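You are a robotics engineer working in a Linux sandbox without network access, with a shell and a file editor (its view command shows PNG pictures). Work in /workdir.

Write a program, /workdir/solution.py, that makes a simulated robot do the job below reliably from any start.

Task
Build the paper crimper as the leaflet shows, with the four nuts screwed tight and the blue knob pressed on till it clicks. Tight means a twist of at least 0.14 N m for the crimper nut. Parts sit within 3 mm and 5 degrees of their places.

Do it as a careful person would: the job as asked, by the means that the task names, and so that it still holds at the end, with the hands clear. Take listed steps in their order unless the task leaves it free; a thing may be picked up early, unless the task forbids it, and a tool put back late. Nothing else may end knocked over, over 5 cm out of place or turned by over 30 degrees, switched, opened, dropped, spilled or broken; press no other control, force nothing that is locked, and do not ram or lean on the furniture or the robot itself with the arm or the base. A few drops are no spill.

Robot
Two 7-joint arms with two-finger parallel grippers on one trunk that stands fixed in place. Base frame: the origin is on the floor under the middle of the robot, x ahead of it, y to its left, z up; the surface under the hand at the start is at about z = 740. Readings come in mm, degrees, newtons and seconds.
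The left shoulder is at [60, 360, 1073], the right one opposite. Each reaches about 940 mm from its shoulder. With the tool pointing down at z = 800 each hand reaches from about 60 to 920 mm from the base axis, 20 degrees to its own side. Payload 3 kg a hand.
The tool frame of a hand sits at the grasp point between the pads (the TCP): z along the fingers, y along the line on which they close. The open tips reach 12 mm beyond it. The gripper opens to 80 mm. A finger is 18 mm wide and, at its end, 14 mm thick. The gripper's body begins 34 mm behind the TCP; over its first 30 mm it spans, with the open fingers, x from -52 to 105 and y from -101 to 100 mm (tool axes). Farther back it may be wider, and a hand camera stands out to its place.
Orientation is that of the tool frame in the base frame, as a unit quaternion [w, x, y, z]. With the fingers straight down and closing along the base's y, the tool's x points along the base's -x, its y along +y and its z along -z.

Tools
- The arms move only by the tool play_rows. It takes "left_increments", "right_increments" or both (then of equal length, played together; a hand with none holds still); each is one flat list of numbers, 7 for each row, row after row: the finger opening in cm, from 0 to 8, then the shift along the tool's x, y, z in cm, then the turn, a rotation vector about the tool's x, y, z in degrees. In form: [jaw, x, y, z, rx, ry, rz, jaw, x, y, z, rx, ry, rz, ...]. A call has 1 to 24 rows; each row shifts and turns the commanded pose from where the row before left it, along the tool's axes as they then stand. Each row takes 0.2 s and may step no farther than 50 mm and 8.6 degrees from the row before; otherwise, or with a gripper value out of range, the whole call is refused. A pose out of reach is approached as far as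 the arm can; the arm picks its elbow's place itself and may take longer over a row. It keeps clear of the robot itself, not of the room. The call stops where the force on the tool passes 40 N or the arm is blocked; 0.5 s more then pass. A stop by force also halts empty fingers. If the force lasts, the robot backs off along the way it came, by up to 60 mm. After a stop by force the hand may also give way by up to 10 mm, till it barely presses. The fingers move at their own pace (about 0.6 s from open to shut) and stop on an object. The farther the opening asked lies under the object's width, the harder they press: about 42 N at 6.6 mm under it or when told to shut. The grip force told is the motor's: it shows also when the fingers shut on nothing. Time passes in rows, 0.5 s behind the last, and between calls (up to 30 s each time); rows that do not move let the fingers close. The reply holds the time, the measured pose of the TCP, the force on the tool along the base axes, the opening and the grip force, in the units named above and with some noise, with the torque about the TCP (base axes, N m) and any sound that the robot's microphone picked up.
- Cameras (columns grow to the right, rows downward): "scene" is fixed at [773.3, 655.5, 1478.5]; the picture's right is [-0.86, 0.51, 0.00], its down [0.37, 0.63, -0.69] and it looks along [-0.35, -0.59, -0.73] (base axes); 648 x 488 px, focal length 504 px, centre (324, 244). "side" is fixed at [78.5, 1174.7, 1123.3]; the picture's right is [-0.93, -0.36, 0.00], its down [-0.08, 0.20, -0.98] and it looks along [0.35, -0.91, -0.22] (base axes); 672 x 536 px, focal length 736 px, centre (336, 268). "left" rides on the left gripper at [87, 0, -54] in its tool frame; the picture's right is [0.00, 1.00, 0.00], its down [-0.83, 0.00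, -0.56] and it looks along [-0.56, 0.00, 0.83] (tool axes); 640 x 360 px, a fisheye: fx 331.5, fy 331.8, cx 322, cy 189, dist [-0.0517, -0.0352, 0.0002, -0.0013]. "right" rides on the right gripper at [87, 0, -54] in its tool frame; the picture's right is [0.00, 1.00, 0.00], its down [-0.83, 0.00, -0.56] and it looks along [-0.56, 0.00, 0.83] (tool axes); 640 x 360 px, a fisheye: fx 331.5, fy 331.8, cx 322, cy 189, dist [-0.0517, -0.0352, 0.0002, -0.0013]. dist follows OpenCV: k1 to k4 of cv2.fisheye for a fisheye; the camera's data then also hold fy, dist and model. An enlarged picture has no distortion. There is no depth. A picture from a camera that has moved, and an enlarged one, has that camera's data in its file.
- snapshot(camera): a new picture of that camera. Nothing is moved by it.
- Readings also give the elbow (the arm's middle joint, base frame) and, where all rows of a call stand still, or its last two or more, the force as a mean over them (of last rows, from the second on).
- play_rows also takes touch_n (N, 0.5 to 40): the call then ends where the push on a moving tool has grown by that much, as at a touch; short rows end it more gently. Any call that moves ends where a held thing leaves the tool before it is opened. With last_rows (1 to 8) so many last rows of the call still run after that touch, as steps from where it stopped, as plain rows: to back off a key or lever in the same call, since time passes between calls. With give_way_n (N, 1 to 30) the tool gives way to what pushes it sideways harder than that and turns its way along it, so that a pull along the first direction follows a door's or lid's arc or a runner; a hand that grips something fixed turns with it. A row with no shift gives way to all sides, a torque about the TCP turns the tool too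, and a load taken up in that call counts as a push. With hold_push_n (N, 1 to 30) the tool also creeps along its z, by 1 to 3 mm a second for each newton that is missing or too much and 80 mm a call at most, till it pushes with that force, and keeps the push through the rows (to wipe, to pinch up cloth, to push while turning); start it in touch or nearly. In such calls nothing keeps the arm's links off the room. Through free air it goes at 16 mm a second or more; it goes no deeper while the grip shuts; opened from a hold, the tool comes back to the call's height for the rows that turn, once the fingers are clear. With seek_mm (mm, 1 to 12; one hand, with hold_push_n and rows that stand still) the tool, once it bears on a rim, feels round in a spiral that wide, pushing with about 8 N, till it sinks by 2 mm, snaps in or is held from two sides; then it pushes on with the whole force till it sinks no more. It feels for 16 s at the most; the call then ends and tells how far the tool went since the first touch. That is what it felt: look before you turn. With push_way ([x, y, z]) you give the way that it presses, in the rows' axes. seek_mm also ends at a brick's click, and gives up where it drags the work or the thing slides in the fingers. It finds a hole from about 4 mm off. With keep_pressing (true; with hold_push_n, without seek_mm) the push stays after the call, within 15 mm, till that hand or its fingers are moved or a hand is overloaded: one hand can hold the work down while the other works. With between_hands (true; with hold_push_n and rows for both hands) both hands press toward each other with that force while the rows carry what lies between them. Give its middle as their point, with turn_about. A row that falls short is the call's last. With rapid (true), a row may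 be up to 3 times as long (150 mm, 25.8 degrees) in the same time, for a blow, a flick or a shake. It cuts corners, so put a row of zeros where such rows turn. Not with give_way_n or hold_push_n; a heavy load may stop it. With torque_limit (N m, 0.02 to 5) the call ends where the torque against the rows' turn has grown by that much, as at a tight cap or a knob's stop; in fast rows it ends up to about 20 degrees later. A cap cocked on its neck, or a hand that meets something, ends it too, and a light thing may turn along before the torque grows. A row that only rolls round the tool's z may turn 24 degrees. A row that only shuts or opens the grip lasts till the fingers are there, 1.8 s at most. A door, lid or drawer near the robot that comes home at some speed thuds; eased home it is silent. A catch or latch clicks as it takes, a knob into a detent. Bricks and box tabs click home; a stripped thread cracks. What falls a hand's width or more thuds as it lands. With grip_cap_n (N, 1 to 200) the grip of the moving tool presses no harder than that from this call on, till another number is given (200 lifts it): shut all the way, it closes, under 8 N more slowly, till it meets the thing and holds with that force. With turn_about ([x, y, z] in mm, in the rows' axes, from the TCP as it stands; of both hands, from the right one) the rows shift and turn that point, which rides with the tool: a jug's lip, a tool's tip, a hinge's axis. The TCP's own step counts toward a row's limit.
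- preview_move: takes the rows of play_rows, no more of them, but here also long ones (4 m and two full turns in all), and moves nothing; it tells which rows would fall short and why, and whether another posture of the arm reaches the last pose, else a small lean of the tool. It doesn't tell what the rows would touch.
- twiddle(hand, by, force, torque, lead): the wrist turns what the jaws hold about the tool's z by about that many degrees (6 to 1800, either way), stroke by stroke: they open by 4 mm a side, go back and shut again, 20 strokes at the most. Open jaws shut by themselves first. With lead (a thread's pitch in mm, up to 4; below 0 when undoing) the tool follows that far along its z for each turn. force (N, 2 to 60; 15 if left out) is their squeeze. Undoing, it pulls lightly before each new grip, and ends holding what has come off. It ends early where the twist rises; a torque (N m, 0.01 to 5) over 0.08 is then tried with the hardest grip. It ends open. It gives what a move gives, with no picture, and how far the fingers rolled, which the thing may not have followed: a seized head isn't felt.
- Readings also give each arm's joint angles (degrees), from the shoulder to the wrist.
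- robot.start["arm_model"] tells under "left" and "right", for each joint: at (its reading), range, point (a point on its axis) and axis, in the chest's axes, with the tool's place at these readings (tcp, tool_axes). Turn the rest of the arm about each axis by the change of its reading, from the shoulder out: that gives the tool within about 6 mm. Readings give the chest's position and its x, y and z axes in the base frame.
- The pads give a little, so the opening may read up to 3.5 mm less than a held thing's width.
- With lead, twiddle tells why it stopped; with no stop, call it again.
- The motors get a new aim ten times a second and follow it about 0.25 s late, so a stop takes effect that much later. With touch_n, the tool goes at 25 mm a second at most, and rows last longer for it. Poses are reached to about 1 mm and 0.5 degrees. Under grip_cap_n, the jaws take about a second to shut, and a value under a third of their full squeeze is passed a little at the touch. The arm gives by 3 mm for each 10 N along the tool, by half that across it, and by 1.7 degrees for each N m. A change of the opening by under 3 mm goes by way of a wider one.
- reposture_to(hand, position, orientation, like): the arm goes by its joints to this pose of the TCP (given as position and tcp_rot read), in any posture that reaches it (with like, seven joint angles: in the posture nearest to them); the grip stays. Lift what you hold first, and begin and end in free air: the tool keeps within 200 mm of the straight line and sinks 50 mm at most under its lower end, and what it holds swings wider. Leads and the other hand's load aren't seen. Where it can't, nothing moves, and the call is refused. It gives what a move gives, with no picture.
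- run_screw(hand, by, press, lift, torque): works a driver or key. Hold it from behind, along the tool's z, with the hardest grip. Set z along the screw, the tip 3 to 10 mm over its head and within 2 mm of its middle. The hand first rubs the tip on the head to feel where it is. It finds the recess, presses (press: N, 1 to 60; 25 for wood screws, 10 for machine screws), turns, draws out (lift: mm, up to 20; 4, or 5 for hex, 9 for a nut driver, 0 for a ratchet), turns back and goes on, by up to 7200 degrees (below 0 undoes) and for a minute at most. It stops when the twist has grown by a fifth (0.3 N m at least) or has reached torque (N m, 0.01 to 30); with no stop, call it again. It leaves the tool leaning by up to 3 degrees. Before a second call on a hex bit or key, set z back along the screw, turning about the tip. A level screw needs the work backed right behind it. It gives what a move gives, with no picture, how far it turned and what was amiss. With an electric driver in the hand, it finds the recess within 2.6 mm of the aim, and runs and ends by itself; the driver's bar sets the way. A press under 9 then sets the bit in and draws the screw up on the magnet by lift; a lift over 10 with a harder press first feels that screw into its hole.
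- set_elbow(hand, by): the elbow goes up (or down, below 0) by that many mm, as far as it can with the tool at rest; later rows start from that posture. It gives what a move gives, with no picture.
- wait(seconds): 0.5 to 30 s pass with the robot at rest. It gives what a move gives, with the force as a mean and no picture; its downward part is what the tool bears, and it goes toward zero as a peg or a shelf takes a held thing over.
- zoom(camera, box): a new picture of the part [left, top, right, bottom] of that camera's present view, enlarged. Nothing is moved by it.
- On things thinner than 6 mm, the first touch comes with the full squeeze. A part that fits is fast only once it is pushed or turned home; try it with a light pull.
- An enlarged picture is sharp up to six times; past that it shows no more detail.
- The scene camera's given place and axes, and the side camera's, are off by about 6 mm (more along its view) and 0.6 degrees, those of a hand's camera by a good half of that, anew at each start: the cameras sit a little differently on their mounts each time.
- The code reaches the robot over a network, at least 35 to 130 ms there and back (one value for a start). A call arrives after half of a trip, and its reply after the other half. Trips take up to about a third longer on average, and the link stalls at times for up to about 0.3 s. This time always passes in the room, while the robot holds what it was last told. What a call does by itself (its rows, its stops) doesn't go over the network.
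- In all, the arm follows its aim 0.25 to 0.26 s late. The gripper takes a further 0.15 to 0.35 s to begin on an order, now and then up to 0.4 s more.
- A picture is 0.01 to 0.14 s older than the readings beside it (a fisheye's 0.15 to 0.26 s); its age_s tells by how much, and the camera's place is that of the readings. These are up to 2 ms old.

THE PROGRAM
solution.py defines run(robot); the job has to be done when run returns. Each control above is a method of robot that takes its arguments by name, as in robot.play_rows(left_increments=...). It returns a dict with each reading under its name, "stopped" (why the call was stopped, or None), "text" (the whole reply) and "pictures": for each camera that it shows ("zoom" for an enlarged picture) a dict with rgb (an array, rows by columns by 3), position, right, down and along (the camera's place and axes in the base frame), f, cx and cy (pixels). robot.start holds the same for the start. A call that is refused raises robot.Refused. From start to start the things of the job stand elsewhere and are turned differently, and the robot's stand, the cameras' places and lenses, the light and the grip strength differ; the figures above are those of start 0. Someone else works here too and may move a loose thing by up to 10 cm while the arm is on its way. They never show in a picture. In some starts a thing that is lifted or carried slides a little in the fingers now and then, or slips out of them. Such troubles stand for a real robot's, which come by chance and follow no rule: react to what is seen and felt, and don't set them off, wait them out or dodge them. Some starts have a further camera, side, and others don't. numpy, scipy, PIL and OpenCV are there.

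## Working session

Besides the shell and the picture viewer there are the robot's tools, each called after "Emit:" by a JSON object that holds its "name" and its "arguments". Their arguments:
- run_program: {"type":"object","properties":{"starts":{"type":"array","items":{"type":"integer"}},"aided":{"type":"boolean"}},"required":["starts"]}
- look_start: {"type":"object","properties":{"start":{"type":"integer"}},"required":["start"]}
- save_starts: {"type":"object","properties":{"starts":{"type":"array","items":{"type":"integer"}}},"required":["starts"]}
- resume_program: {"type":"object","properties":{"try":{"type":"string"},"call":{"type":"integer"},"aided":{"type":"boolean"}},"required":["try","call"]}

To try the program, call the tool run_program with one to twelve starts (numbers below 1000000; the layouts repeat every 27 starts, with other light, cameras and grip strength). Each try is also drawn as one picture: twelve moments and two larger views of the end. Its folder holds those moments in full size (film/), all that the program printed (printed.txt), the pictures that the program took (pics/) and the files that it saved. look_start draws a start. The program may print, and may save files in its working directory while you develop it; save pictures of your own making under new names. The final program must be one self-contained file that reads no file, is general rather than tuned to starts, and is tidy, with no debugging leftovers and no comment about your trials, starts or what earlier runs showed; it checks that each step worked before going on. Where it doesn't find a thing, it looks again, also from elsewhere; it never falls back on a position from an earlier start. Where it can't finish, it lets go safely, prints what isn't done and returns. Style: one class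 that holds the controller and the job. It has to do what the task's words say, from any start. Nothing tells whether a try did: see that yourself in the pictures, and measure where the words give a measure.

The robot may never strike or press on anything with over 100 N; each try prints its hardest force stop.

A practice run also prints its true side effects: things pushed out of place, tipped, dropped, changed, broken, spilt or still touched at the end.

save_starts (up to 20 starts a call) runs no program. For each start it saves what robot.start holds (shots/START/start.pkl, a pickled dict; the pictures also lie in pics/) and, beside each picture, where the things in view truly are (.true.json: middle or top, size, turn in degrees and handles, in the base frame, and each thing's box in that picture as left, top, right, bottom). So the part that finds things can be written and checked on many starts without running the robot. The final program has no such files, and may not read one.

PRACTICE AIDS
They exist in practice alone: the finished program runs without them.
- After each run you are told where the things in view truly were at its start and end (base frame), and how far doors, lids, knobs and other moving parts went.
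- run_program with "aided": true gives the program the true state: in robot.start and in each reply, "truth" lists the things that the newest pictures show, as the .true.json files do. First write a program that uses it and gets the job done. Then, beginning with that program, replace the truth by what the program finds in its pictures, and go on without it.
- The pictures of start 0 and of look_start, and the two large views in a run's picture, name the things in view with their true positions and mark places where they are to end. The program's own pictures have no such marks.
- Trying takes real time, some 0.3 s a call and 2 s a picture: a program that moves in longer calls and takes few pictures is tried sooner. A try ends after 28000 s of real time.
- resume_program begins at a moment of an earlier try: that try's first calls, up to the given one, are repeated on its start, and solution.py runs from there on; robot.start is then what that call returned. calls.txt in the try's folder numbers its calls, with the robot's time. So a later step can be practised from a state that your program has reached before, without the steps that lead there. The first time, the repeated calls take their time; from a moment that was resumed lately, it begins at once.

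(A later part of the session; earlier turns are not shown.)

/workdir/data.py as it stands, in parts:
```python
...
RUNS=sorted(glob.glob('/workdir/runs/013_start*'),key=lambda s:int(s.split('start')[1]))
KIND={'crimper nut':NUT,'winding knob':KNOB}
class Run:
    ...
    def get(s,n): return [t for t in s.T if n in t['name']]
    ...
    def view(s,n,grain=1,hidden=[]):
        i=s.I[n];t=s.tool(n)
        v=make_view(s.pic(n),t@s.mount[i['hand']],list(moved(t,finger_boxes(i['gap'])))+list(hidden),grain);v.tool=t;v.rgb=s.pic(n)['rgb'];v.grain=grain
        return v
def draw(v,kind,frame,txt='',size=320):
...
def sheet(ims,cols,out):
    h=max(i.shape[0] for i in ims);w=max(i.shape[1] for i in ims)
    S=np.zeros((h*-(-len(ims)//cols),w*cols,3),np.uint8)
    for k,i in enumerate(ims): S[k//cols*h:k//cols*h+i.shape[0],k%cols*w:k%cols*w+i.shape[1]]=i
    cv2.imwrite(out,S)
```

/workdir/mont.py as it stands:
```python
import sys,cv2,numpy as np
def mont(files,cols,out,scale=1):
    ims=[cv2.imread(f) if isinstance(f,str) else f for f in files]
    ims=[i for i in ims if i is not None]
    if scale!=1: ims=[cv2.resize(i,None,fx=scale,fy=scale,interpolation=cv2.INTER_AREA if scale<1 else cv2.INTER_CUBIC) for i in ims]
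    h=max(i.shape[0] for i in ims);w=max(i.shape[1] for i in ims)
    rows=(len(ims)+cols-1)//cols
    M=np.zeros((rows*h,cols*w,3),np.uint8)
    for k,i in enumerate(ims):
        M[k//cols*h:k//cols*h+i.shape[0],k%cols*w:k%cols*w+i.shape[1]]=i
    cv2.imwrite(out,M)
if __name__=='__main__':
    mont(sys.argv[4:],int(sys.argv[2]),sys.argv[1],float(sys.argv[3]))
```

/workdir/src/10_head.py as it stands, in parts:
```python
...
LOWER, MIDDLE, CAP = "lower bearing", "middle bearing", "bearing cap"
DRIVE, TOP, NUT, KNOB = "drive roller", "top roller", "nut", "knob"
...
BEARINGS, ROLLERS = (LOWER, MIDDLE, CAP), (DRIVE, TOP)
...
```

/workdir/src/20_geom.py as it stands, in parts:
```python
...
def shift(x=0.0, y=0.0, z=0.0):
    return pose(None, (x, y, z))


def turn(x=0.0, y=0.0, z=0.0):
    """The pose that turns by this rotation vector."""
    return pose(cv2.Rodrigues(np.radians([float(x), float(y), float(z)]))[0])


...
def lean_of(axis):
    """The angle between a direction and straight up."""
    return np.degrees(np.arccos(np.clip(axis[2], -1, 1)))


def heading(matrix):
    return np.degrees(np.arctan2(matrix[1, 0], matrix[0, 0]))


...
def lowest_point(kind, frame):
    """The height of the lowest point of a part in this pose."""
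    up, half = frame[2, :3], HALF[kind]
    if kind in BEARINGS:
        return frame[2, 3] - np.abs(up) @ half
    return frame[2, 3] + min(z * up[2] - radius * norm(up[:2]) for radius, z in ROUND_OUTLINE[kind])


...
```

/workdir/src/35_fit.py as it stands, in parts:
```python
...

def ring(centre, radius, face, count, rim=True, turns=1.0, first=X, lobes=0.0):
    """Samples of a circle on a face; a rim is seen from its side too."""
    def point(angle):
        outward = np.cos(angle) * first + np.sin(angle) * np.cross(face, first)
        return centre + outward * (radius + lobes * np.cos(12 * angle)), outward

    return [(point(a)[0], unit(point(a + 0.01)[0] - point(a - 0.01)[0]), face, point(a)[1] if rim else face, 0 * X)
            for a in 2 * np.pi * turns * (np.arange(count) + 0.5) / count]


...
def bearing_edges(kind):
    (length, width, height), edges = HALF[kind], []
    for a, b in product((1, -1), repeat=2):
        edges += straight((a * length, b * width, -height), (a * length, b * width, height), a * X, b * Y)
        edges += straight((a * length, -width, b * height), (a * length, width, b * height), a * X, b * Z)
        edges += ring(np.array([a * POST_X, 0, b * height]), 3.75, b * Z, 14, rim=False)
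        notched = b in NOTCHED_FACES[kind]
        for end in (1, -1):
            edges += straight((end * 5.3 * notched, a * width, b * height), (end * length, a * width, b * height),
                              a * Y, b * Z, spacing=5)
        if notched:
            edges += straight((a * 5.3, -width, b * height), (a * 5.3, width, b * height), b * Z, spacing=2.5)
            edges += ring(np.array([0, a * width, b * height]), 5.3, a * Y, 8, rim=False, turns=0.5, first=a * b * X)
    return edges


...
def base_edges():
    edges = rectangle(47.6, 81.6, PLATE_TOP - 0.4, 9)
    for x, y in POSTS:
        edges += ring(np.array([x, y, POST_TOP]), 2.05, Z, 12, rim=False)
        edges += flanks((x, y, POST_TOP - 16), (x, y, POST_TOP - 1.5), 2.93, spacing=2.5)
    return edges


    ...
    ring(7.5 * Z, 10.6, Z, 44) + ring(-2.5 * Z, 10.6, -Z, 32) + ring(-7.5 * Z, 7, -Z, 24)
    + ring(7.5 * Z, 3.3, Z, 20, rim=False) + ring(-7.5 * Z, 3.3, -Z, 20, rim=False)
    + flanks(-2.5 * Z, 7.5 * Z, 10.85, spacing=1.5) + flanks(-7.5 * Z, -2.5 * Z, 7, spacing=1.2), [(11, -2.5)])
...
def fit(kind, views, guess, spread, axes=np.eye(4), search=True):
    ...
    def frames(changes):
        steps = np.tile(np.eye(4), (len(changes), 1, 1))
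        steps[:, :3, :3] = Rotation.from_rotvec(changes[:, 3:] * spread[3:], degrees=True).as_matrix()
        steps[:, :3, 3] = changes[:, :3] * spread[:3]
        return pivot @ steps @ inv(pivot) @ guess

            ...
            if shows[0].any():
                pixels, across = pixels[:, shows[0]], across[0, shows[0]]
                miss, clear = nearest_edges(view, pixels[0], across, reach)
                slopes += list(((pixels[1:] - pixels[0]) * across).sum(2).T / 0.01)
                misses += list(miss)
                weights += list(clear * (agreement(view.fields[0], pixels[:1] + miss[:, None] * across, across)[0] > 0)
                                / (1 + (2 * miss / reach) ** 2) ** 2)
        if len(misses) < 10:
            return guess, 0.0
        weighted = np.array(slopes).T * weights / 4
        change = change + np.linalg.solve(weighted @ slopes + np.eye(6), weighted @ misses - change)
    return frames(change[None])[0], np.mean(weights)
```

View /workdir/v/a.png

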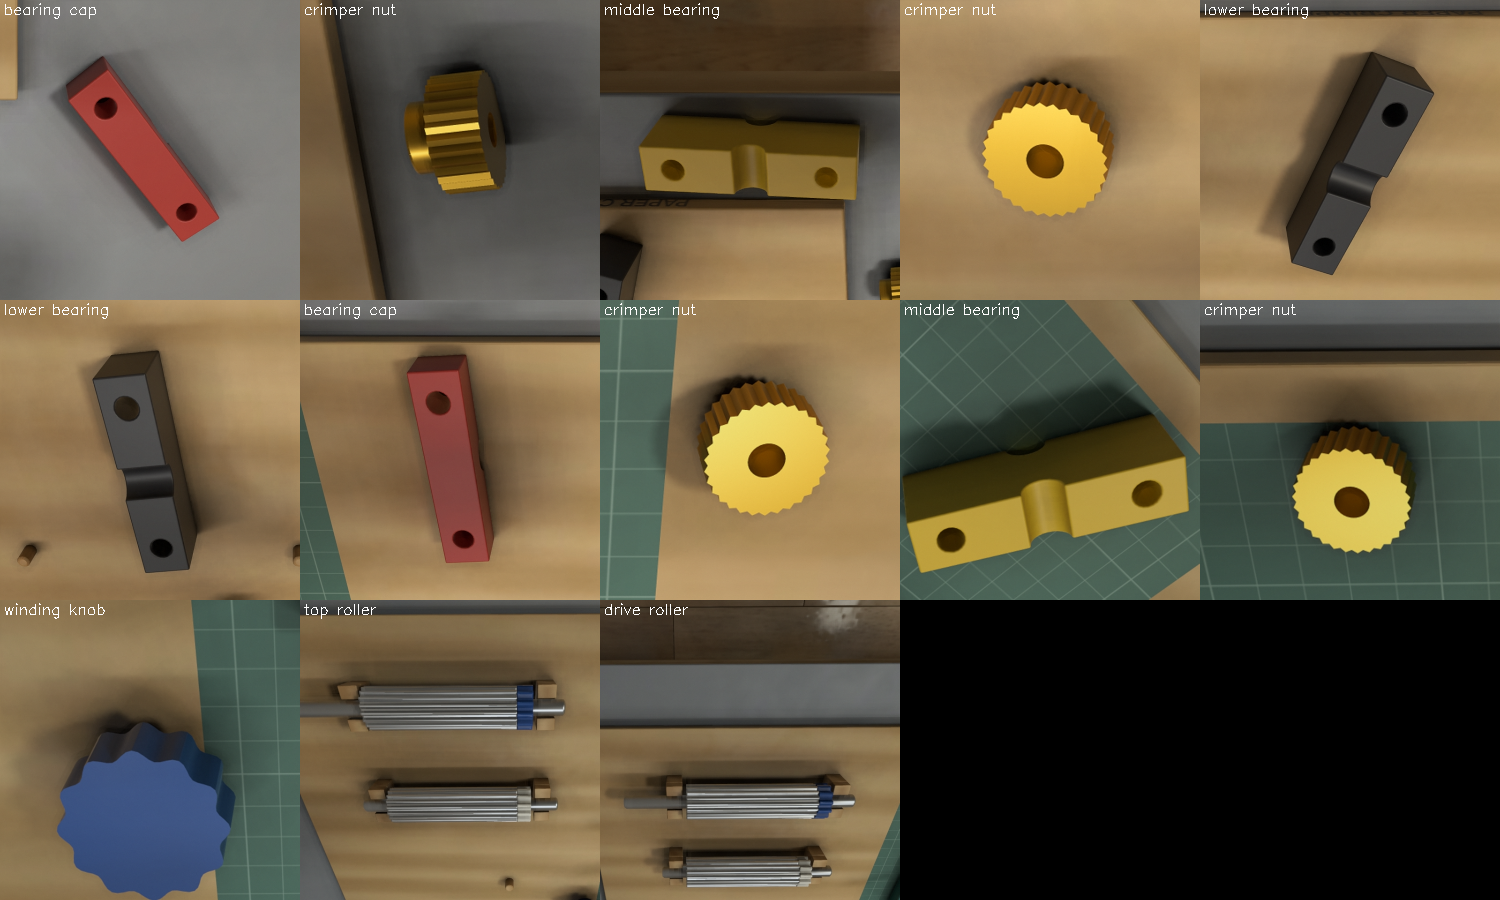

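```bash
cd /workdir && cat > t_fit.py <<'E'
from data import *
import sys
np.set_printoptions(precision=1,suppress=True,linewidth=200)
RESTING={LOWER:[turn(x=a) for a in (0,90,180,270)],MIDDLE:[turn(x=a) for a in (0,90)],CAP:[turn(x=a) for a in (0,90,180,270)]}
RESTING[NUT]=[turn(),turn(x=180)]+[turn(z=a)@turn(x=80) for a in range(0,360,45)]
RESTING[KNOB]=[turn(z=a) for a in (0,15)]+[turn(x=180)]+[turn(z=a)@turn(x=65) for a in range(0,360,45)]
for k in ROLLERS: RESTING[k]=[turn(y=90),turn(y=-90)]
rng=np.random.default_rng(1);ims=[];bad=[]
t0=time.time()
for d in RUNS[int(sys.argv[1]):int(sys.argv[2])]:
    r=Run(d);b=np.array(r.get('base')[0]['centre'])
    for k in range(13):
        if f'part{k}_1' not in r.I: continue
        t=r.I[f'part{k}_0']['truth'];kind=KIND.get(t['name'],t['name']);c=np.array(t['centre'])
        if kind in ROLLERS: c=c.copy();c[1]=b[1]-235
        V=[r.view(f'part{k}_{j}',2) for j in (0,1)]
        patch=shift(*(c[:2]+rng.normal(size=2)*3))@turn(z=t['yaw']+90+rng.normal()*4)
        floor=749 if abs(patch[0,3]-b[0])<160 and abs(patch[1,3]-b[1])<370 else 740
        res=[]
        for m in RESTING[kind]:
            g=patch@m;g[2,3]+=floor-lowest_point(kind,g)+(6 if kind in ROLLERS else 0)
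            res.append(fit(kind,V,g,(4,4,3,8,8,8) if kind in BEARINGS+ROLLERS else (4,4,3,15,15,15)))
        o=np.argsort([-s for F,s in res]);F,s=res[o[0]]
        e=F[:3,3]-c
        print(r.n,k,kind[:6],'e',e,'tilt',t['tilt'],round(lean_of(F[:3,2])),'yaw',round((heading(F)-t['yaw']-90+90)%180-90,1) if kind in BEARINGS else '','s',(np.array([s for F,s in res])*100).astype(int),flush=True)
        ims.append(draw(V[0],kind,F,f'{r.n} {k} {s:.2f}',200))
sheet(ims,8,sys.argv[3]);print(time.time()-t0)
E
(python3 t_fit.py 0 3 v/a.png > /tmp/a.txt &  python3 t_fit.py 3 6 v/b.png > /tmp/b.txt; wait); cat /tmp/a.txt /tmp/b.txt
```

```text
0 0 bearin e [ 0.4 -0.3 -1.4] tilt 0 1 yaw -0.8 s [48 45 42 43]
0 1 nut e [-0.2 -0.2  1.3] tilt 90 90 yaw  s [20 20 23 27 57 20 17 18 26 24]
0 2 middle e [-1.3  0.   0.4] tilt 0 0 yaw -0.3 s [45 18]
0 3 nut e [-0.1  0.   0.4] tilt 0 2 yaw  s [23 18 16 14 12 13 15 16 14 14]
0 4 lower  e [ 0.  -0.1 -0.3] tilt 0 1 yaw -0.4 s [58 16 56 13]
0 5 lower  e [-0.1 -0.2  0.3] tilt 0 1 yaw -0.7 s [46 18 43 19]
0 6 bearin e [-0.  -0.2 -0. ] tilt 0 1 yaw -0.6 s [58 40 48 40]
0 7 nut e [-1.1 -0.8  1.2] tilt 0 9 yaw  s [22 18 16 11 14 16 14 15 11 13]
0 8 middle e [-0.1  1.  -0.4] tilt 0 1 yaw 0.3 s [36 16]
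0 9 nut e [-0.2  0.3  0. ] tilt 0 3 yaw  s [23 19 15 11 11 16 19 19 14 12]
0 10 knob e [ 0.6 -0.6 -0.5] tilt 0 1 yaw  s [28 29 17 15 10 10 12 23 16 16 16]
0 11 top ro e [-0.7 -0.6  1.4] tilt 90 87 yaw  s [43 44]
0 12 drive  e [-0.6 -0.8  0.5] tilt 90 88 yaw  s [28 47]
3 0 bearin e [ 0.8  0.3 -0.7] tilt 0 1 yaw 0.2 s [66 25 54 27]
3 1 lower  e [-0.  -0.9 -0.9] tilt 0 1 yaw 0.1 s [63 23 62 18]
3 2 middle e [ 0.7 -0.1 -1.5] tilt 13 13 yaw 0.3 s [68 26]
3 3 nut e [-0.5  0.   1.9] tilt 0 1 yaw  s [39 22 20 18 16 14 18 13 15 15]
3 4 nut e [-1.   0.2  1.8] tilt 0 3 yaw  s [34 24 14 15 11 17 15 15 15 16]
3 5 bearin e [ 0.2 -0.4 -1.7] tilt 0 0 yaw -0.4 s [76 52 63 55]
3 6 middle e [ 0.2 -1.4 -1.2] tilt 90 90 yaw -8.1 s [24 76]
3 7 nut e [ 0.2 -0.  -0.6] tilt 0 4 yaw  s [29 18 17 20 19 13 17 16 12 20]
3 8 lower  e [ 0.4  0.6 -0.4] tilt 0 1 yaw 0.3 s [57 22 56 25]
3 9 nut e [ 0.3 -0.1 -0. ] tilt 0 4 yaw  s [29 21 17 18 14 14 19 16 15 13]
3 10 knob e [-0.7  0.5  2.2] tilt 0 3 yaw  s [28 31 12 16 34 18 14 24 23 18 14]
3 11 top ro e [-0.9 -0.2  1.9] tilt 90 90 yaw  s [43 36]
3 12 drive  e [-0.7 -0.5  1.3] tilt 90 88 yaw  s [36 44]
5 0 bearin e [-0.5  0.8  1. ] tilt 0 2 yaw 0.7 s [55 37 47 40]
5 1 lower  e [ 0.5 -1.  -1.3] tilt 90 90 yaw 5.8 s [17 65 19 62]
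5 2 lower  e [ 0.1  0.  -0.3] tilt 0 1 yaw -0.5 s [60 31 55 29]
5 3 nut e [-1.3 -0.2  2.8] tilt 0 2 yaw  s [33 19 15 16 17 19 16 16 11 12]
5 4 nut e [-0.9 -0.4  1.5] tilt 0 2 yaw  s [32 18 22 12 15 17 12 11 17 19]
5 5 nut e [-0.2  0.   0.7] tilt 0 2 yaw  s [31 19 19 13 14 11 11 16 14 15]
5 6 nut e [-1.5  0.4  2.5] tilt 0 3 yaw  s [26 17 16 16 20 13 13 18 14 13]
5 7 middle e [-0.2 -0.5  0.3] tilt 0 1 yaw -0.8 s [58 14]
5 8 bearin e [-1.1 -0.5  1.7] tilt 0 1 yaw -0.5 s [56 45 47 30]
5 9 middle e [-0.1 -0.3  0.3] tilt 0 0 yaw -0.6 s [74 18]
5 10 knob e [-0.5  0.4 -0.4] tilt 0 3 yaw  s [23 29 17 21 27 20 16 19 14 19 21]
5 11 top ro e [-1.4  0.4  1. ] tilt 90 86 yaw  s [49 45]
5 12 drive  e [-1.4 -0.4  1.1] tilt 90 88 yaw  s [33 52]
47.049938678741455
6 0 nut e [-1.5 -0.4  2.5] tilt 0 1 yaw  s [22 18 16 13 17 12 17 15 13 21]
6 1 lower  e [ 1.9 -0.2 -3.8] tilt 15 166 yaw 2.7 s [38 21 43 15]
6 2 middle e [-0.4 -0.1  0.6] tilt 0 0 yaw 1.0 s [42 17]
6 3 nut e [-0.9  1.1  1.3] tilt 0 4 yaw  s [24 19 16 18 11 15 11 10 14 15]
6 4 nut e [0.  1.6 0.4] tilt 0 5 yaw  s [22 18 13 13 18 15 14 17 14 15]
6 5 lower  e [ 2.3  1.6 -3.3] tilt 0 179 yaw 1.7 s [33 23 38 22]
6 6 bearin e [ 0.7  0.6 -1. ] tilt 0 2 yaw 0.7 s [47 34 43 39]
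6 7 bearin e [0.3 0.5 0.5] tilt 0 1 yaw -0.4 s [62 30 52 26]
6 8 middle e [ 0.9  0.2 -0.5] tilt 0 0 yaw -0.2 s [71 18]
6 9 nut e [-0.  -0.6  0.5] tilt 0 3 yaw  s [25 18 17 18 15 12 14 16 18 13]
6 10 knob e [-0.6 -0.5  1.5] tilt 0 1 yaw  s [34 30 12 20 14 19 23 24 14 14 15]
6 11 top ro e [0.  0.7 1.4] tilt 90 89 yaw  s [41 37]
6 12 drive  e [-0.7 -0.1  2.3] tilt 90 88 yaw  s [33 53]
7 0 nut e [0.5 1.  0.4] tilt 0 4 yaw  s [35 21 15 16 18 17 16 16 19 18]
7 1 nut e [ 0.3  0.1 -1.3] tilt 54 54 yaw  s [21 23 22 20 21 23 45 46 19 17]
7 2 middle e [ 0.1 -0.   0.6] tilt 0 1 yaw 0.3 s [54 17]
7 3 middle e [ 0.6 -0.1 -1. ] tilt 0 1 yaw -0.1 s [43 28]
7 4 lower  e [ 0.  -0.2 -0. ] tilt 0 1 yaw 0.5 s [63 18 62 14]
7 5 nut e [ 0.5 -0.3 -0.4] tilt 0 5 yaw  s [35 23 16 23 27 25 17 17 20 16]
7 6 bearin e [ 0.2  0.1 -0.3] tilt 0 1 yaw 0.2 s [69 21 56 20]
7 7 bearin e [-0.7  0.5 -2.6] tilt 0 1 yaw 0.3 s [58 46 43 44]
7 8 knob e [-1.9 -0.9  4.7] tilt 0 1 yaw  s [36 37 14 13 17 30 42 31 11 17 19]
7 9 lower  e [ 0.2 -0.3 -0.3] tilt 0 1 yaw -0.2 s [62 19 60 17]
7 10 nut e [ 0.5 -0.4  0.7] tilt 0 3 yaw  s [28 17 13 11 15 16 14 16 15 15]
7 11 top ro e [-0.9  0.5  2.5] tilt 90 87 yaw  s [43 38]
7 12 drive  e [-1.  -0.6  1.7] tilt 90 88 yaw  s [32 43]
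8 0 nut e [-0.8 -0.4 -0.3] tilt 0 1 yaw  s [23 19 15 17 14 17 15 16 12 16]
8 1 middle e [ 0.8 -0.7 -2.3] tilt 0 0 yaw 1.1 s [60 19]
8 2 lower  e [-0.9  0.1 -1.1] tilt 0 0 yaw 0.6 s [51 20 47 18]
8 3 middle e [-0.6  0.7 -2. ] tilt 0 0 yaw 0.5 s [45 23]
8 4 nut e [-1.9  1.3  1.2] tilt 0 4 yaw  s [22 15 16 20 16 16 18 18 15 15]
8 5 bearin e [-0.4  0.  -1.7] tilt 0 1 yaw 0.7 s [51 44 44 41]
8 6 nut e [-1.   0.3  0.2] tilt 0 5 yaw  s [19 18 13 16 15 17 15 13 15 14]
8 7 nut e [-0.7  0.3  0.3] tilt 0 3 yaw  s [20 20 11 14 14 17 15 15 15 12]
8 8 bearin e [-0.4  1.3 -0.3] tilt 0 1 yaw 1.2 s [48 35 41 20]
8 9 lower  e [-0.   0.  -0.4] tilt 0 180 yaw 0.8 s [43 23 46 22]
8 10 top ro e [-1.2 -0.2  1.9] tilt 90 87 yaw  s [45 45]
8 11 drive  e [-1.4 -0.6  1.6] tilt 90 88 yaw  s [33 48]
8 12 knob e [-0.2  0.2  1.8] tilt 0 2 yaw  s [36 37 15 24 20 19 19 28 37 21 20]
46.929715156555176
```

View /workdir/v/b.png

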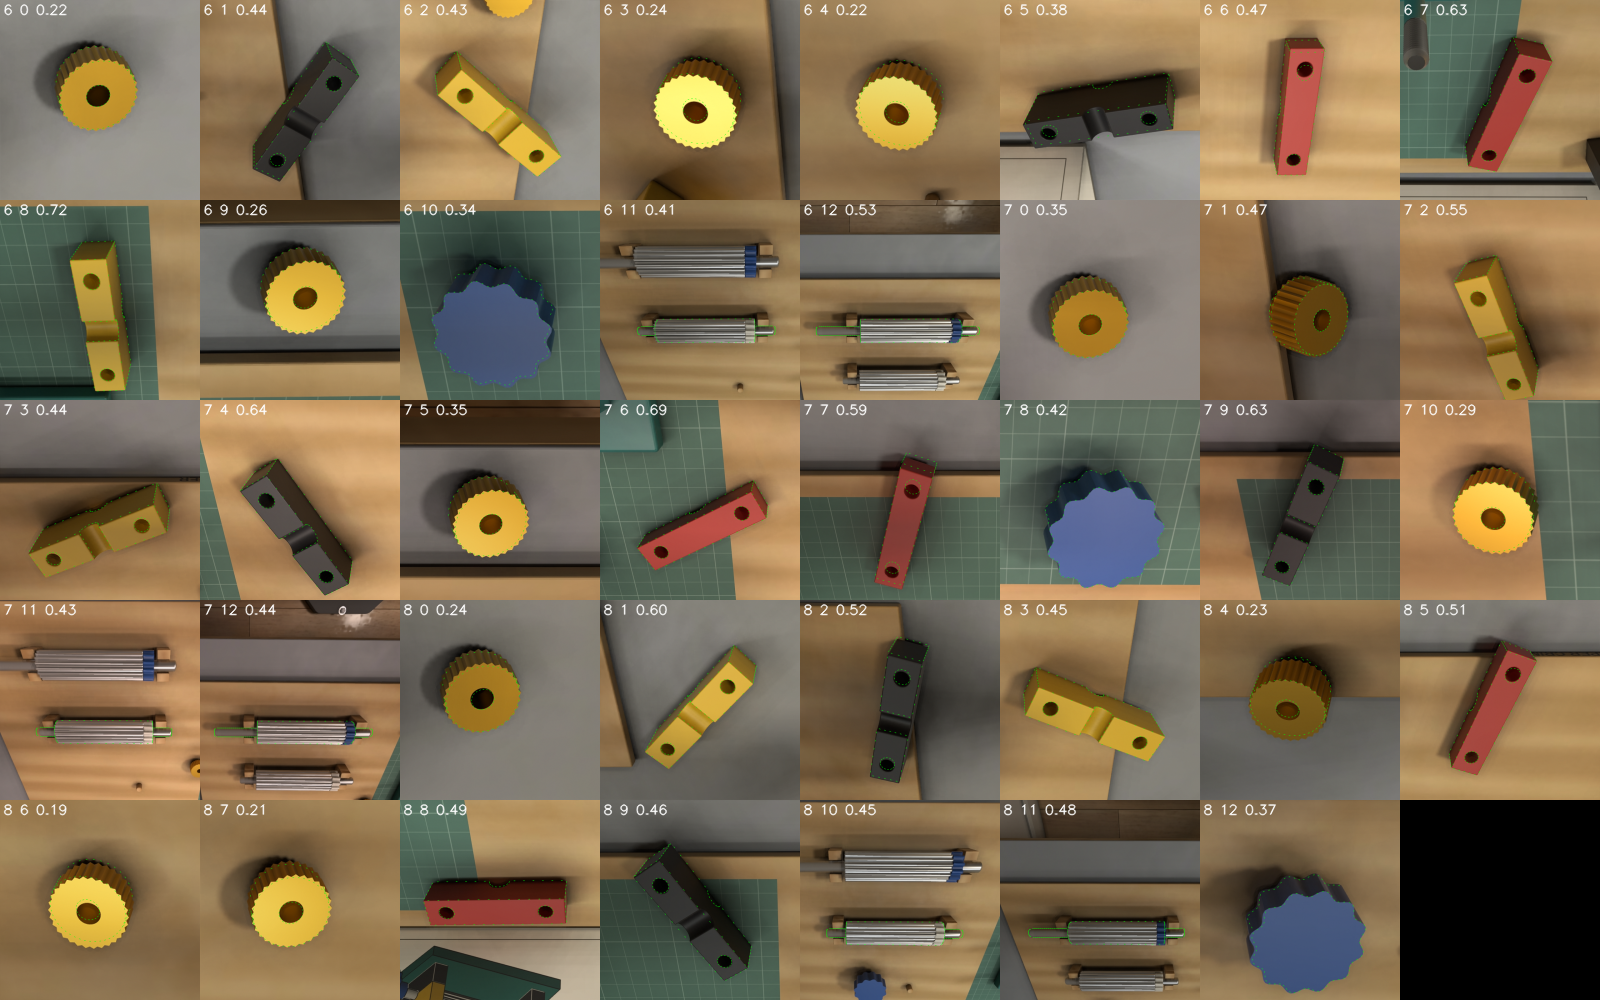

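```bash
cd /workdir && cat > t_big.py <<'E'
from data import *
ims=[]
for ri,k,m in ((0,4,turn()),(0,8,turn()),(0,3,turn()),(0,10,turn()),(0,12,turn(y=90)),(0,1,turn(z=180)@turn(x=90))):
    r=Run(RUNS[ri]);b=np.array(r.get('base')[0]['centre'])
    t=r.I[f'part{k}_0']['truth'];kind=KIND.get(t['name'],t['name']);c=np.array(t['centre'])
    if kind in ROLLERS: c=c.copy();c[1]=b[1]-235
    V=[r.view(f'part{k}_{j}',2) for j in (0,1)]
    best=max((fit(kind,V[:1],shift(*c)@turn(z=t['yaw']+90+a)@m,(3,3,3,5,5,12)) for a in (0,90,180,270)),key=lambda x:x[1])
    ims.append(draw(V[0],kind,best[0],f'{best[1]:.2f}',0))
sheet(ims,3,'v/a.png')
E
python3 t_big.py
```

```text
(no output)
```

View /workdir/v/a.png

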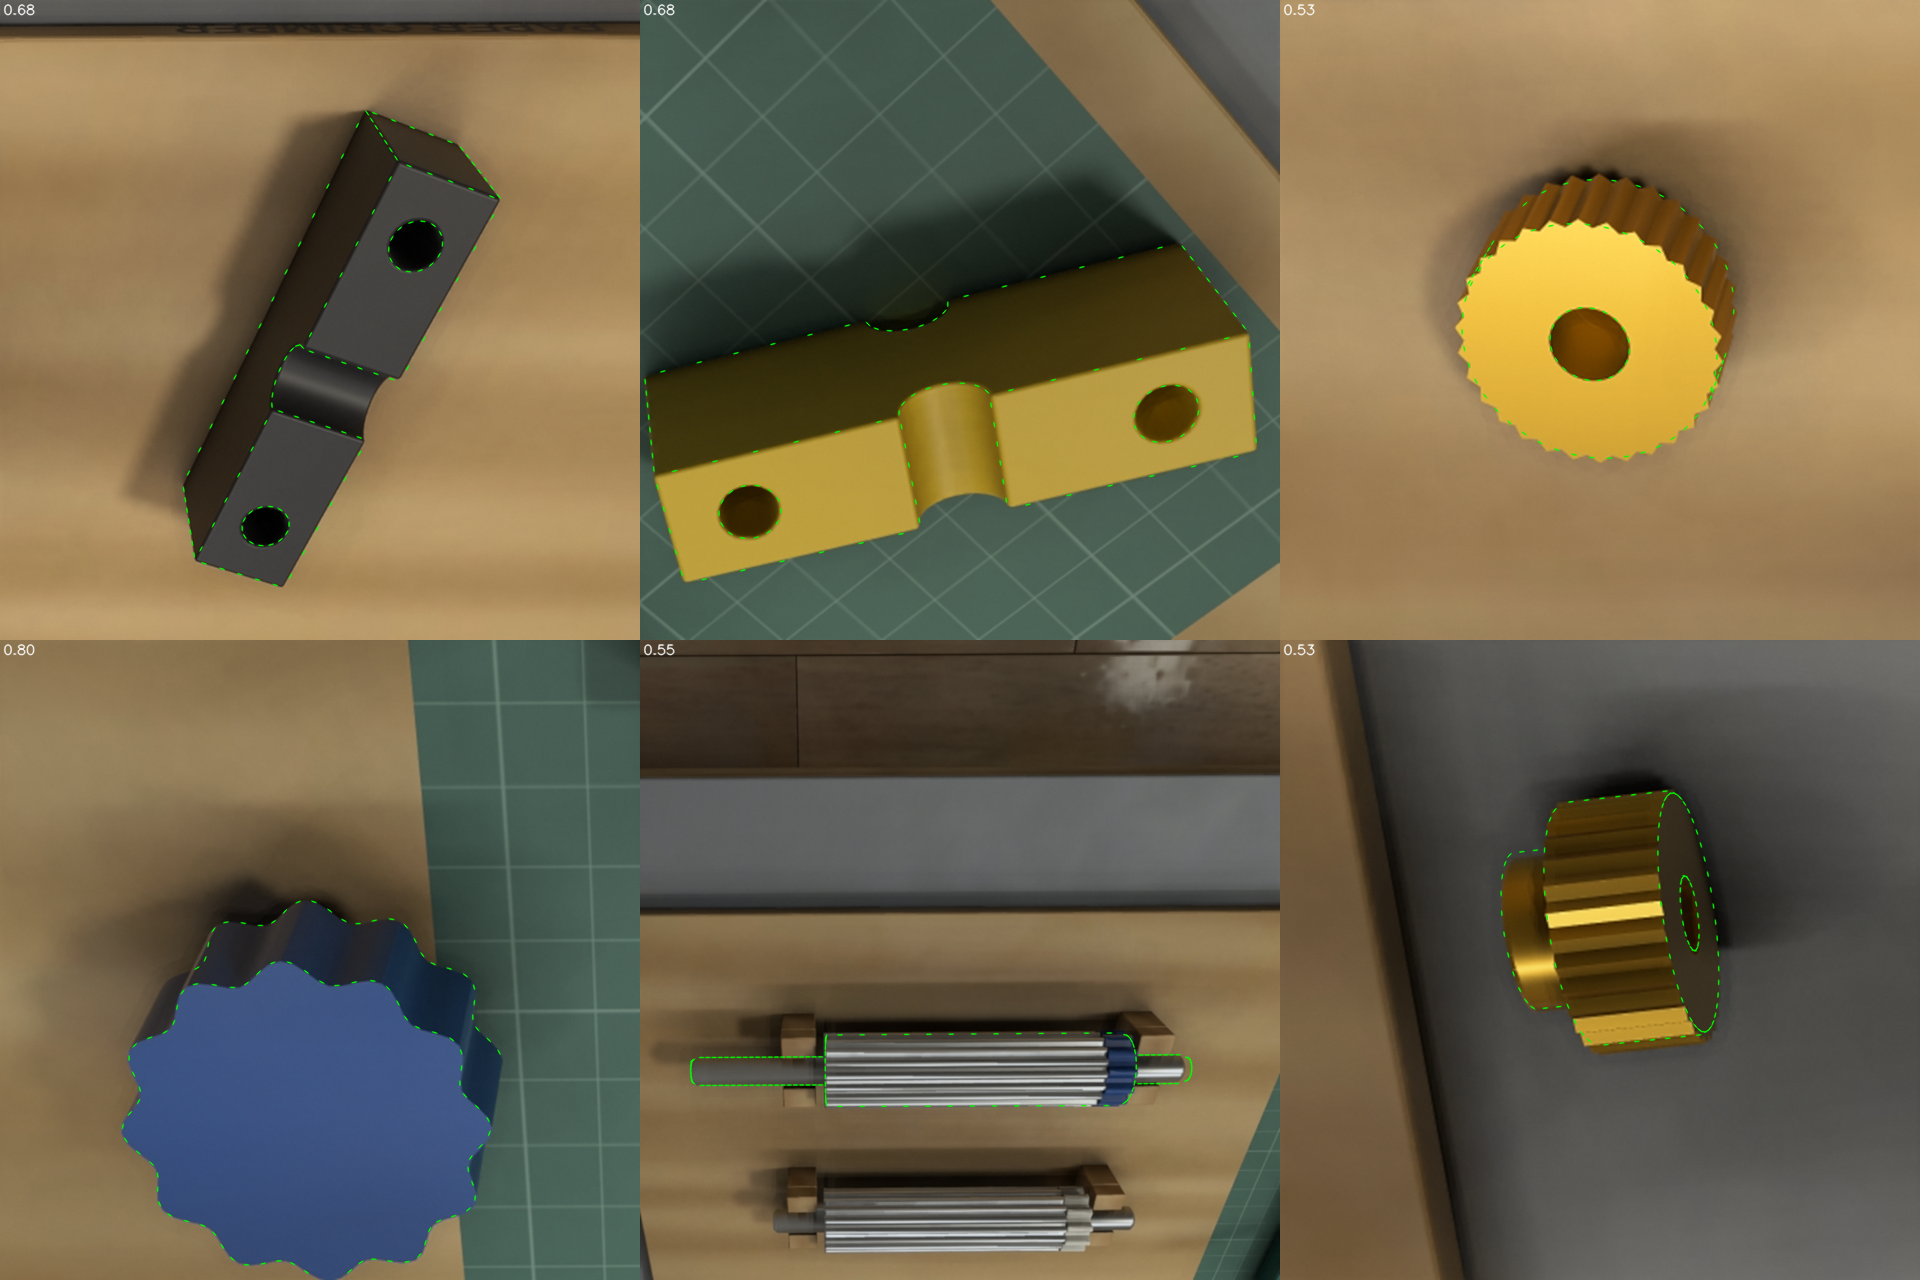

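```bash
cd /workdir && python3 - <<'E'
import re
s=open('src/35_fit.py').read()
s=s.replace("""            edges += ring(np.array([0, a * width, b * height]), 5.3, a * Y, 8, rim=False, turns=0.5, first=a * b * X)
""","""            edges += ring(np.array([0, a * width, b * height]), 5.3, a * Y, 10, side=b * Z, turns=0.5, first=a * b * X)
""")
s=s.replace('''def ring(centre, radius, face, count, rim=True, turns=1.0, first=X, lobes=0.0):
    """Samples of a circle on a face; a rim is seen from its side too."""''','''def ring(centre, radius, face, count, side=None, turns=1.0, first=X, lobes=0.0):
    """Samples of a circle on a face. It is seen from one more side too: from outside, unless another is given."""''')
s=s.replace("face, point(a)[1] if rim else face, 0 * X)\n            for a in","face,\n             point(a)[1] if side is None else side, 0 * X) for a in")
s=s.replace("3.75, b * Z, 14, rim=False)","3.75, b * Z, 14, side=b * Z)").replace("2.05, Z, 12, rim=False)","2.05, Z, 12, side=Z)").replace("3.3, Z, 20, rim=False)","3.3, Z, 20, side=Z)").replace("3.3, -Z, 20, rim=False)","3.3, -Z, 20, side=-Z)")
s=s.replace("return guess, 0.0","return guess, 0.0, 0").replace("return frames(change[None])[0], np.mean(weights)","return frames(change[None])[0], np.mean(weights), len(weights)")
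open('src/35_fit.py','w').write(s)
s=open('t_fit.py').read()
s=s.replace("V=[r.view(f'part{k}_{j}',2) for j in (0,1)]","V=[r.view(f'part{k}_{j}',r.I[f'part{k}_{j}']['pic']['f']/norm(c-r.I[f'part{k}_{j}']['pic']['position'])/float(sys.argv[4])) for j in (0,1)]")
s=s.replace("o=np.argsort([-s for F,s in res]);F,s=res[o[0]]","o=np.argsort([-(s-.3)*n for F,s,n in res]);F,s,n=res[o[0]]")
s=s.replace("'s',(np.array([s for F,s in res])*100).astype(int)","round(s,2),'s',(np.array([(s-.3)*n for F,s,n in res])).astype(int)")
open('t_fit.py','w').write(s)
E
grep -n "rim" src/35_fit.py; (python3 t_fit.py 3 6 v/a.png 1.5 > /tmp/a.txt &  python3 t_fit.py 3 6 v/b.png 2.2 > /tmp/b.txt; wait); cat /tmp/a.txt /tmp/b.txt
```

```text
6 0 nut e [-1.5 -0.3  2. ] tilt 0 9 yaw  0.5 s [35  0 16 29 18 10 11 25 -9 35]
6 1 lower  e [ 1.6 -0.1 -3.4] tilt 15 15 yaw 2.5 0.57 s [ 67 -15  44 -25]
6 2 middle e [-0.3  0.1  1.2] tilt 0 1 yaw 0.8 0.54 s [ 67 -18]
6 3 nut e [-0.2  0.6  0.9] tilt 0 2 yaw  0.56 s [ 47   6 -20   7  39  22  11  28  37   0]
6 4 nut e [-1.3 -0.1  2.8] tilt 0 11 yaw  0.54 s [ 42   0  24  17   9  30  29 -29   4  43]
6 5 lower  e [ 2.2  1.3 -2.4] tilt 0 3 yaw 0.9 0.47 s [ 44 -15  28 -26]
6 6 bearin e [ 1.3  0.5 -1.1] tilt 0 1 yaw 0.7 0.62 s [68 33 40 30]
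6 7 bearin e [0.6 0.4 0.1] tilt 0 1 yaw -0.4 0.73 s [81 49 68 45]
6 8 middle e [ 0.9  0.2 -0.5] tilt 0 0 yaw -0.1 0.77 s [136 -13]
6 9 nut e [ 0.1 -0.1  0.9] tilt 0 3 yaw  0.6 s [54  7 42 13 12 47 49 -1 -1 35]
6 10 knob e [-0.5 -0.3  2.3] tilt 0 2 yaw  0.6 s [ 56  54 -22  58 -11  -6  -3  54  -7  60  53]
6 11 top ro e [-0.6 -0.2  2.4] tilt 90 92 yaw  0.4 s [20 18]
6 12 drive  e [-0.9 -0.2  2.5] tilt 90 88 yaw  0.49 s [ 6 45]
7 0 nut e [0.  0.5 0.7] tilt 0 2 yaw  0.71 s [74 14 44  5 16 66 12 68 69 -3]
7 1 nut e [-0.1  0.  -1. ] tilt 54 54 yaw  0.74 s [15 11 19 22 18 13 88 88  6 24]
7 2 middle e [ 0.2 -0.1  0.5] tilt 0 1 yaw 0.3 0.68 s [ 93 -22]
7 3 middle e [ 0.7 -0.2 -0.9] tilt 0 1 yaw -0.0 0.62 s [88  7]
7 4 lower  e [ 0.  -0.1 -0.2] tilt 0 1 yaw 0.4 0.74 s [109 -20  81 -18]
7 5 nut e [0.3 0.3 0.2] tilt 0 4 yaw  0.61 s [ 56  13  26 -14   4   6  14  20  23  27]
7 6 bearin e [ 0.2  0.  -0.4] tilt 0 1 yaw 0.3 0.77 s [97 -1 69 -2]
7 7 bearin e [-0.7  0.5 -2.6] tilt 0 1 yaw 0.2 0.58 s [52 31 40 19]
7 8 knob e [-0.4 -0.2  2.2] tilt 0 2 yaw  0.61 s [ 60 -18 -39   7  12   8  60  60  61  53  61]
7 9 lower  e [ 0.2 -0.4 -0.5] tilt 0 1 yaw -0.3 0.73 s [105  -4  82 -29]
7 10 nut e [ 0.4 -0.   1. ] tilt 0 3 yaw  0.64 s [61  6 56  6 15 20 53 58 57 52]
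7 11 top ro e [-1.  -0.5  2.6] tilt 90 92 yaw  0.43 s [27 26]
7 12 drive  e [-0.8 -0.7  1.9] tilt 90 88 yaw  0.44 s [ 1 34]
8 0 nut e [-0.3 -0.4 -0.9] tilt 0 2 yaw  0.55 s [ 44   4  23  15  29 -15   3  40  41  35]
8 1 middle e [ 0.7 -0.7 -2.1] tilt 0 0 yaw 1.1 0.7 s [112 -25]
8 2 lower  e [-0.8 -0.  -1. ] tilt 0 0 yaw 0.5 0.59 s [ 71 -23  53 -18]
8 3 middle e [-0.8  0.5 -1.4] tilt 0 1 yaw 0.5 0.47 s [ 47 -10]
8 4 nut e [-1.4  1.6  1.6] tilt 0 5 yaw  0.58 s [ 0  0  9  6 50 10 18 22 20 23]
8 5 bearin e [-0.5  0.  -1.8] tilt 0 1 yaw 0.4 0.64 s [64 37 45 38]
8 6 nut e [-2.2 -1.1  2.5] tilt 0 14 yaw  0.48 s [24 -2 18 -2 -1 32 15 14 15 16]
8 7 nut e [-0.4  0.   0.4] tilt 0 2 yaw  0.51 s [38  3 14 19  6 -5  2 -9 14 30]
8 8 bearin e [-0.3  1.3 -0.6] tilt 0 0 yaw 1.5 0.64 s [ 65 -19  39   0]
8 9 lower  e [-0.1  0.  -0.6] tilt 0 0 yaw 0.8 0.58 s [ 70 -13  49 -11]
8 10 top ro e [-1.2 -0.2  1.9] tilt 90 87 yaw  0.45 s [24 29]
8 11 drive  e [-1.2 -0.5  1.7] tilt 90 88 yaw  0.46 s [ 0 40]
8 12 knob e [-0.5 -0.1  1.8] tilt 0 2 yaw  0.62 s [ 62  62 -38  10   9   6  61  62  63  64   0]
44.85195350646973
6 0 nut e [-1.7 -0.9  3.4] tilt 0 11 yaw  0.44 s [ 19 -11  22  24   4   0   6   6 -15  18]
6 1 lower  e [ 1.8 -0.2 -3.6] tilt 15 15 yaw 2.3 0.51 s [ 53 -16  30 -17]
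6 2 middle e [-0.5  0.1  1.6] tilt 0 1 yaw 0.8 0.45 s [ 42 -27]
6 3 nut e [-0.2  0.5  0.8] tilt 0 1 yaw  0.47 s [ 30 -11 -13 -19  -8  -9  -4   4  -2  -8]
6 4 nut e [ 0.8 -0.5  1.6] tilt 0 15 yaw  0.39 s [ -6 -11  15 -10   0   4 -12 -11 -16   2]
6 5 lower  e [ 2.5  1.8 -3.6] tilt 0 180 yaw 0.9 0.43 s [ 28 -17  28 -10]
6 6 bearin e [ 1.   0.6 -1. ] tilt 0 2 yaw 0.6 0.54 s [52 20 21 12]
6 7 bearin e [0.5 0.5 0.3] tilt 0 1 yaw -0.4 0.69 s [73 39 58 34]
6 8 middle e [ 0.9  0.2 -0.5] tilt 0 0 yaw -0.1 0.75 s [130 -19]
6 9 nut e [ 0.1 -0.8  1.2] tilt 0 7 yaw  0.49 s [-14  -3  34  -5  14 -14  33  -9 -13  -5]
6 10 knob e [-0.5 -0.3  2.3] tilt 0 2 yaw  0.5 s [ 38  40 -30  -4  -5  -8  -9  26  29  39 -22]
6 11 top ro e [0.1 0.8 1.4] tilt 90 89 yaw  0.33 s [6 3]
6 12 drive  e [-1.   0.   2.6] tilt 90 88 yaw  0.42 s [-11  29]
7 0 nut e [-0.1  0.5  1. ] tilt 0 2 yaw  0.59 s [ 53   0   2  -7   4   3  41 -13  -3  -3]
7 1 nut e [-0.   0.  -1.1] tilt 54 53 yaw  0.64 s [ 7 14  8  8 -2 -7 69 67  0  8]
7 2 middle e [ 0.1 -0.   0.6] tilt 0 1 yaw 0.3 0.62 s [ 79 -28]
7 3 middle e [ 0.7 -0.2 -0.9] tilt 0 1 yaw -0.1 0.5 s [54  0]
7 4 lower  e [ 0.  -0.1 -0.1] tilt 0 1 yaw 0.4 0.69 s [ 97 -26  73 -29]
7 5 nut e [0.2 0.4 0.4] tilt 0 4 yaw  0.51 s [38 -4 17  4  5  7  2 12 11 16]
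7 6 bearin e [ 0.2  0.1 -0.3] tilt 0 1 yaw 0.2 0.74 s [ 90  42  61 -11]
7 7 bearin e [ 1.8 -0.3 -2.5] tilt 0 0 yaw 0.4 0.51 s [40 30 36 27]
7 8 knob e [-0.4 -0.2  2.1] tilt 0 2 yaw  0.5 s [ 38  40 -40  -8   1  37  40  38  36   9  -5]
7 9 lower  e [ 0.3 -0.3 -0.4] tilt 0 1 yaw -0.2 0.68 s [ 93  -6  72 -31]
7 10 nut e [-0.   0.4  1.4] tilt 0 3 yaw  0.52 s [-11 -13   3  -4  -5 -13 -31  40  36 -11]
7 11 top ro e [-1.1  0.7  2.7] tilt 90 94 yaw  0.39 s [ 6 19]
7 12 drive  e [-1.2 -0.5  2. ] tilt 90 88 yaw  0.31 s [-13   3]
8 0 nut e [-0.4 -0.4 -0.8] tilt 0 1 yaw  0.45 s [ 27  -6   0   1   4 -16 -14   9  -4   7]
8 1 middle e [ 0.8 -0.7 -2.3] tilt 0 0 yaw 1.1 0.66 s [ 99 -23]
8 2 lower  e [-0.8  0.1 -1.1] tilt 0 2 yaw 0.6 0.53 s [ 56 -21  45  -8]
8 3 middle e [-0.9  0.5 -1.3] tilt 0 1 yaw 0.5 0.41 s [29 -7]
8 4 nut e [-0.7 -0.2  3.4] tilt 0 61 yaw  0.36 s [-9 -9  8  8  4 -7 -1 -6 10  9]
8 5 bearin e [-0.5  0.1 -1.9] tilt 0 0 yaw 0.4 0.6 s [56 21 36 30]
8 6 nut e [-1.4 -1.3  2.3] tilt 0 15 yaw  0.34 s [-13  -9 -34 -13 -16   2   7  -7  -5   1]
8 7 nut e [-0.4 -0.7  1.9] tilt 0 10 yaw  0.4 s [ 17  -8   6   5   1  -9 -13 -21 -20  19]
8 8 bearin e [-0.4  1.4 -0.3] tilt 0 1 yaw 1.3 0.56 s [ 51 -11  25 -22]
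8 9 lower  e [ 0.   0.1 -0.5] tilt 0 0 yaw 0.8 0.54 s [60 -9 31 -6]
8 10 top ro e [-1.2 -0.2  1.9] tilt 90 87 yaw  0.35 s [ 5 11]
8 11 drive  e [-1.  -0.5  1.6] tilt 90 88 yaw  0.4 s [-12  25]
8 12 knob e [-0.5  0.1  1.8] tilt 0 1 yaw  0.52 s [ 43  43 -36   0  -1  -2 -17  43  41  -9  42]
47.10620594024658
```

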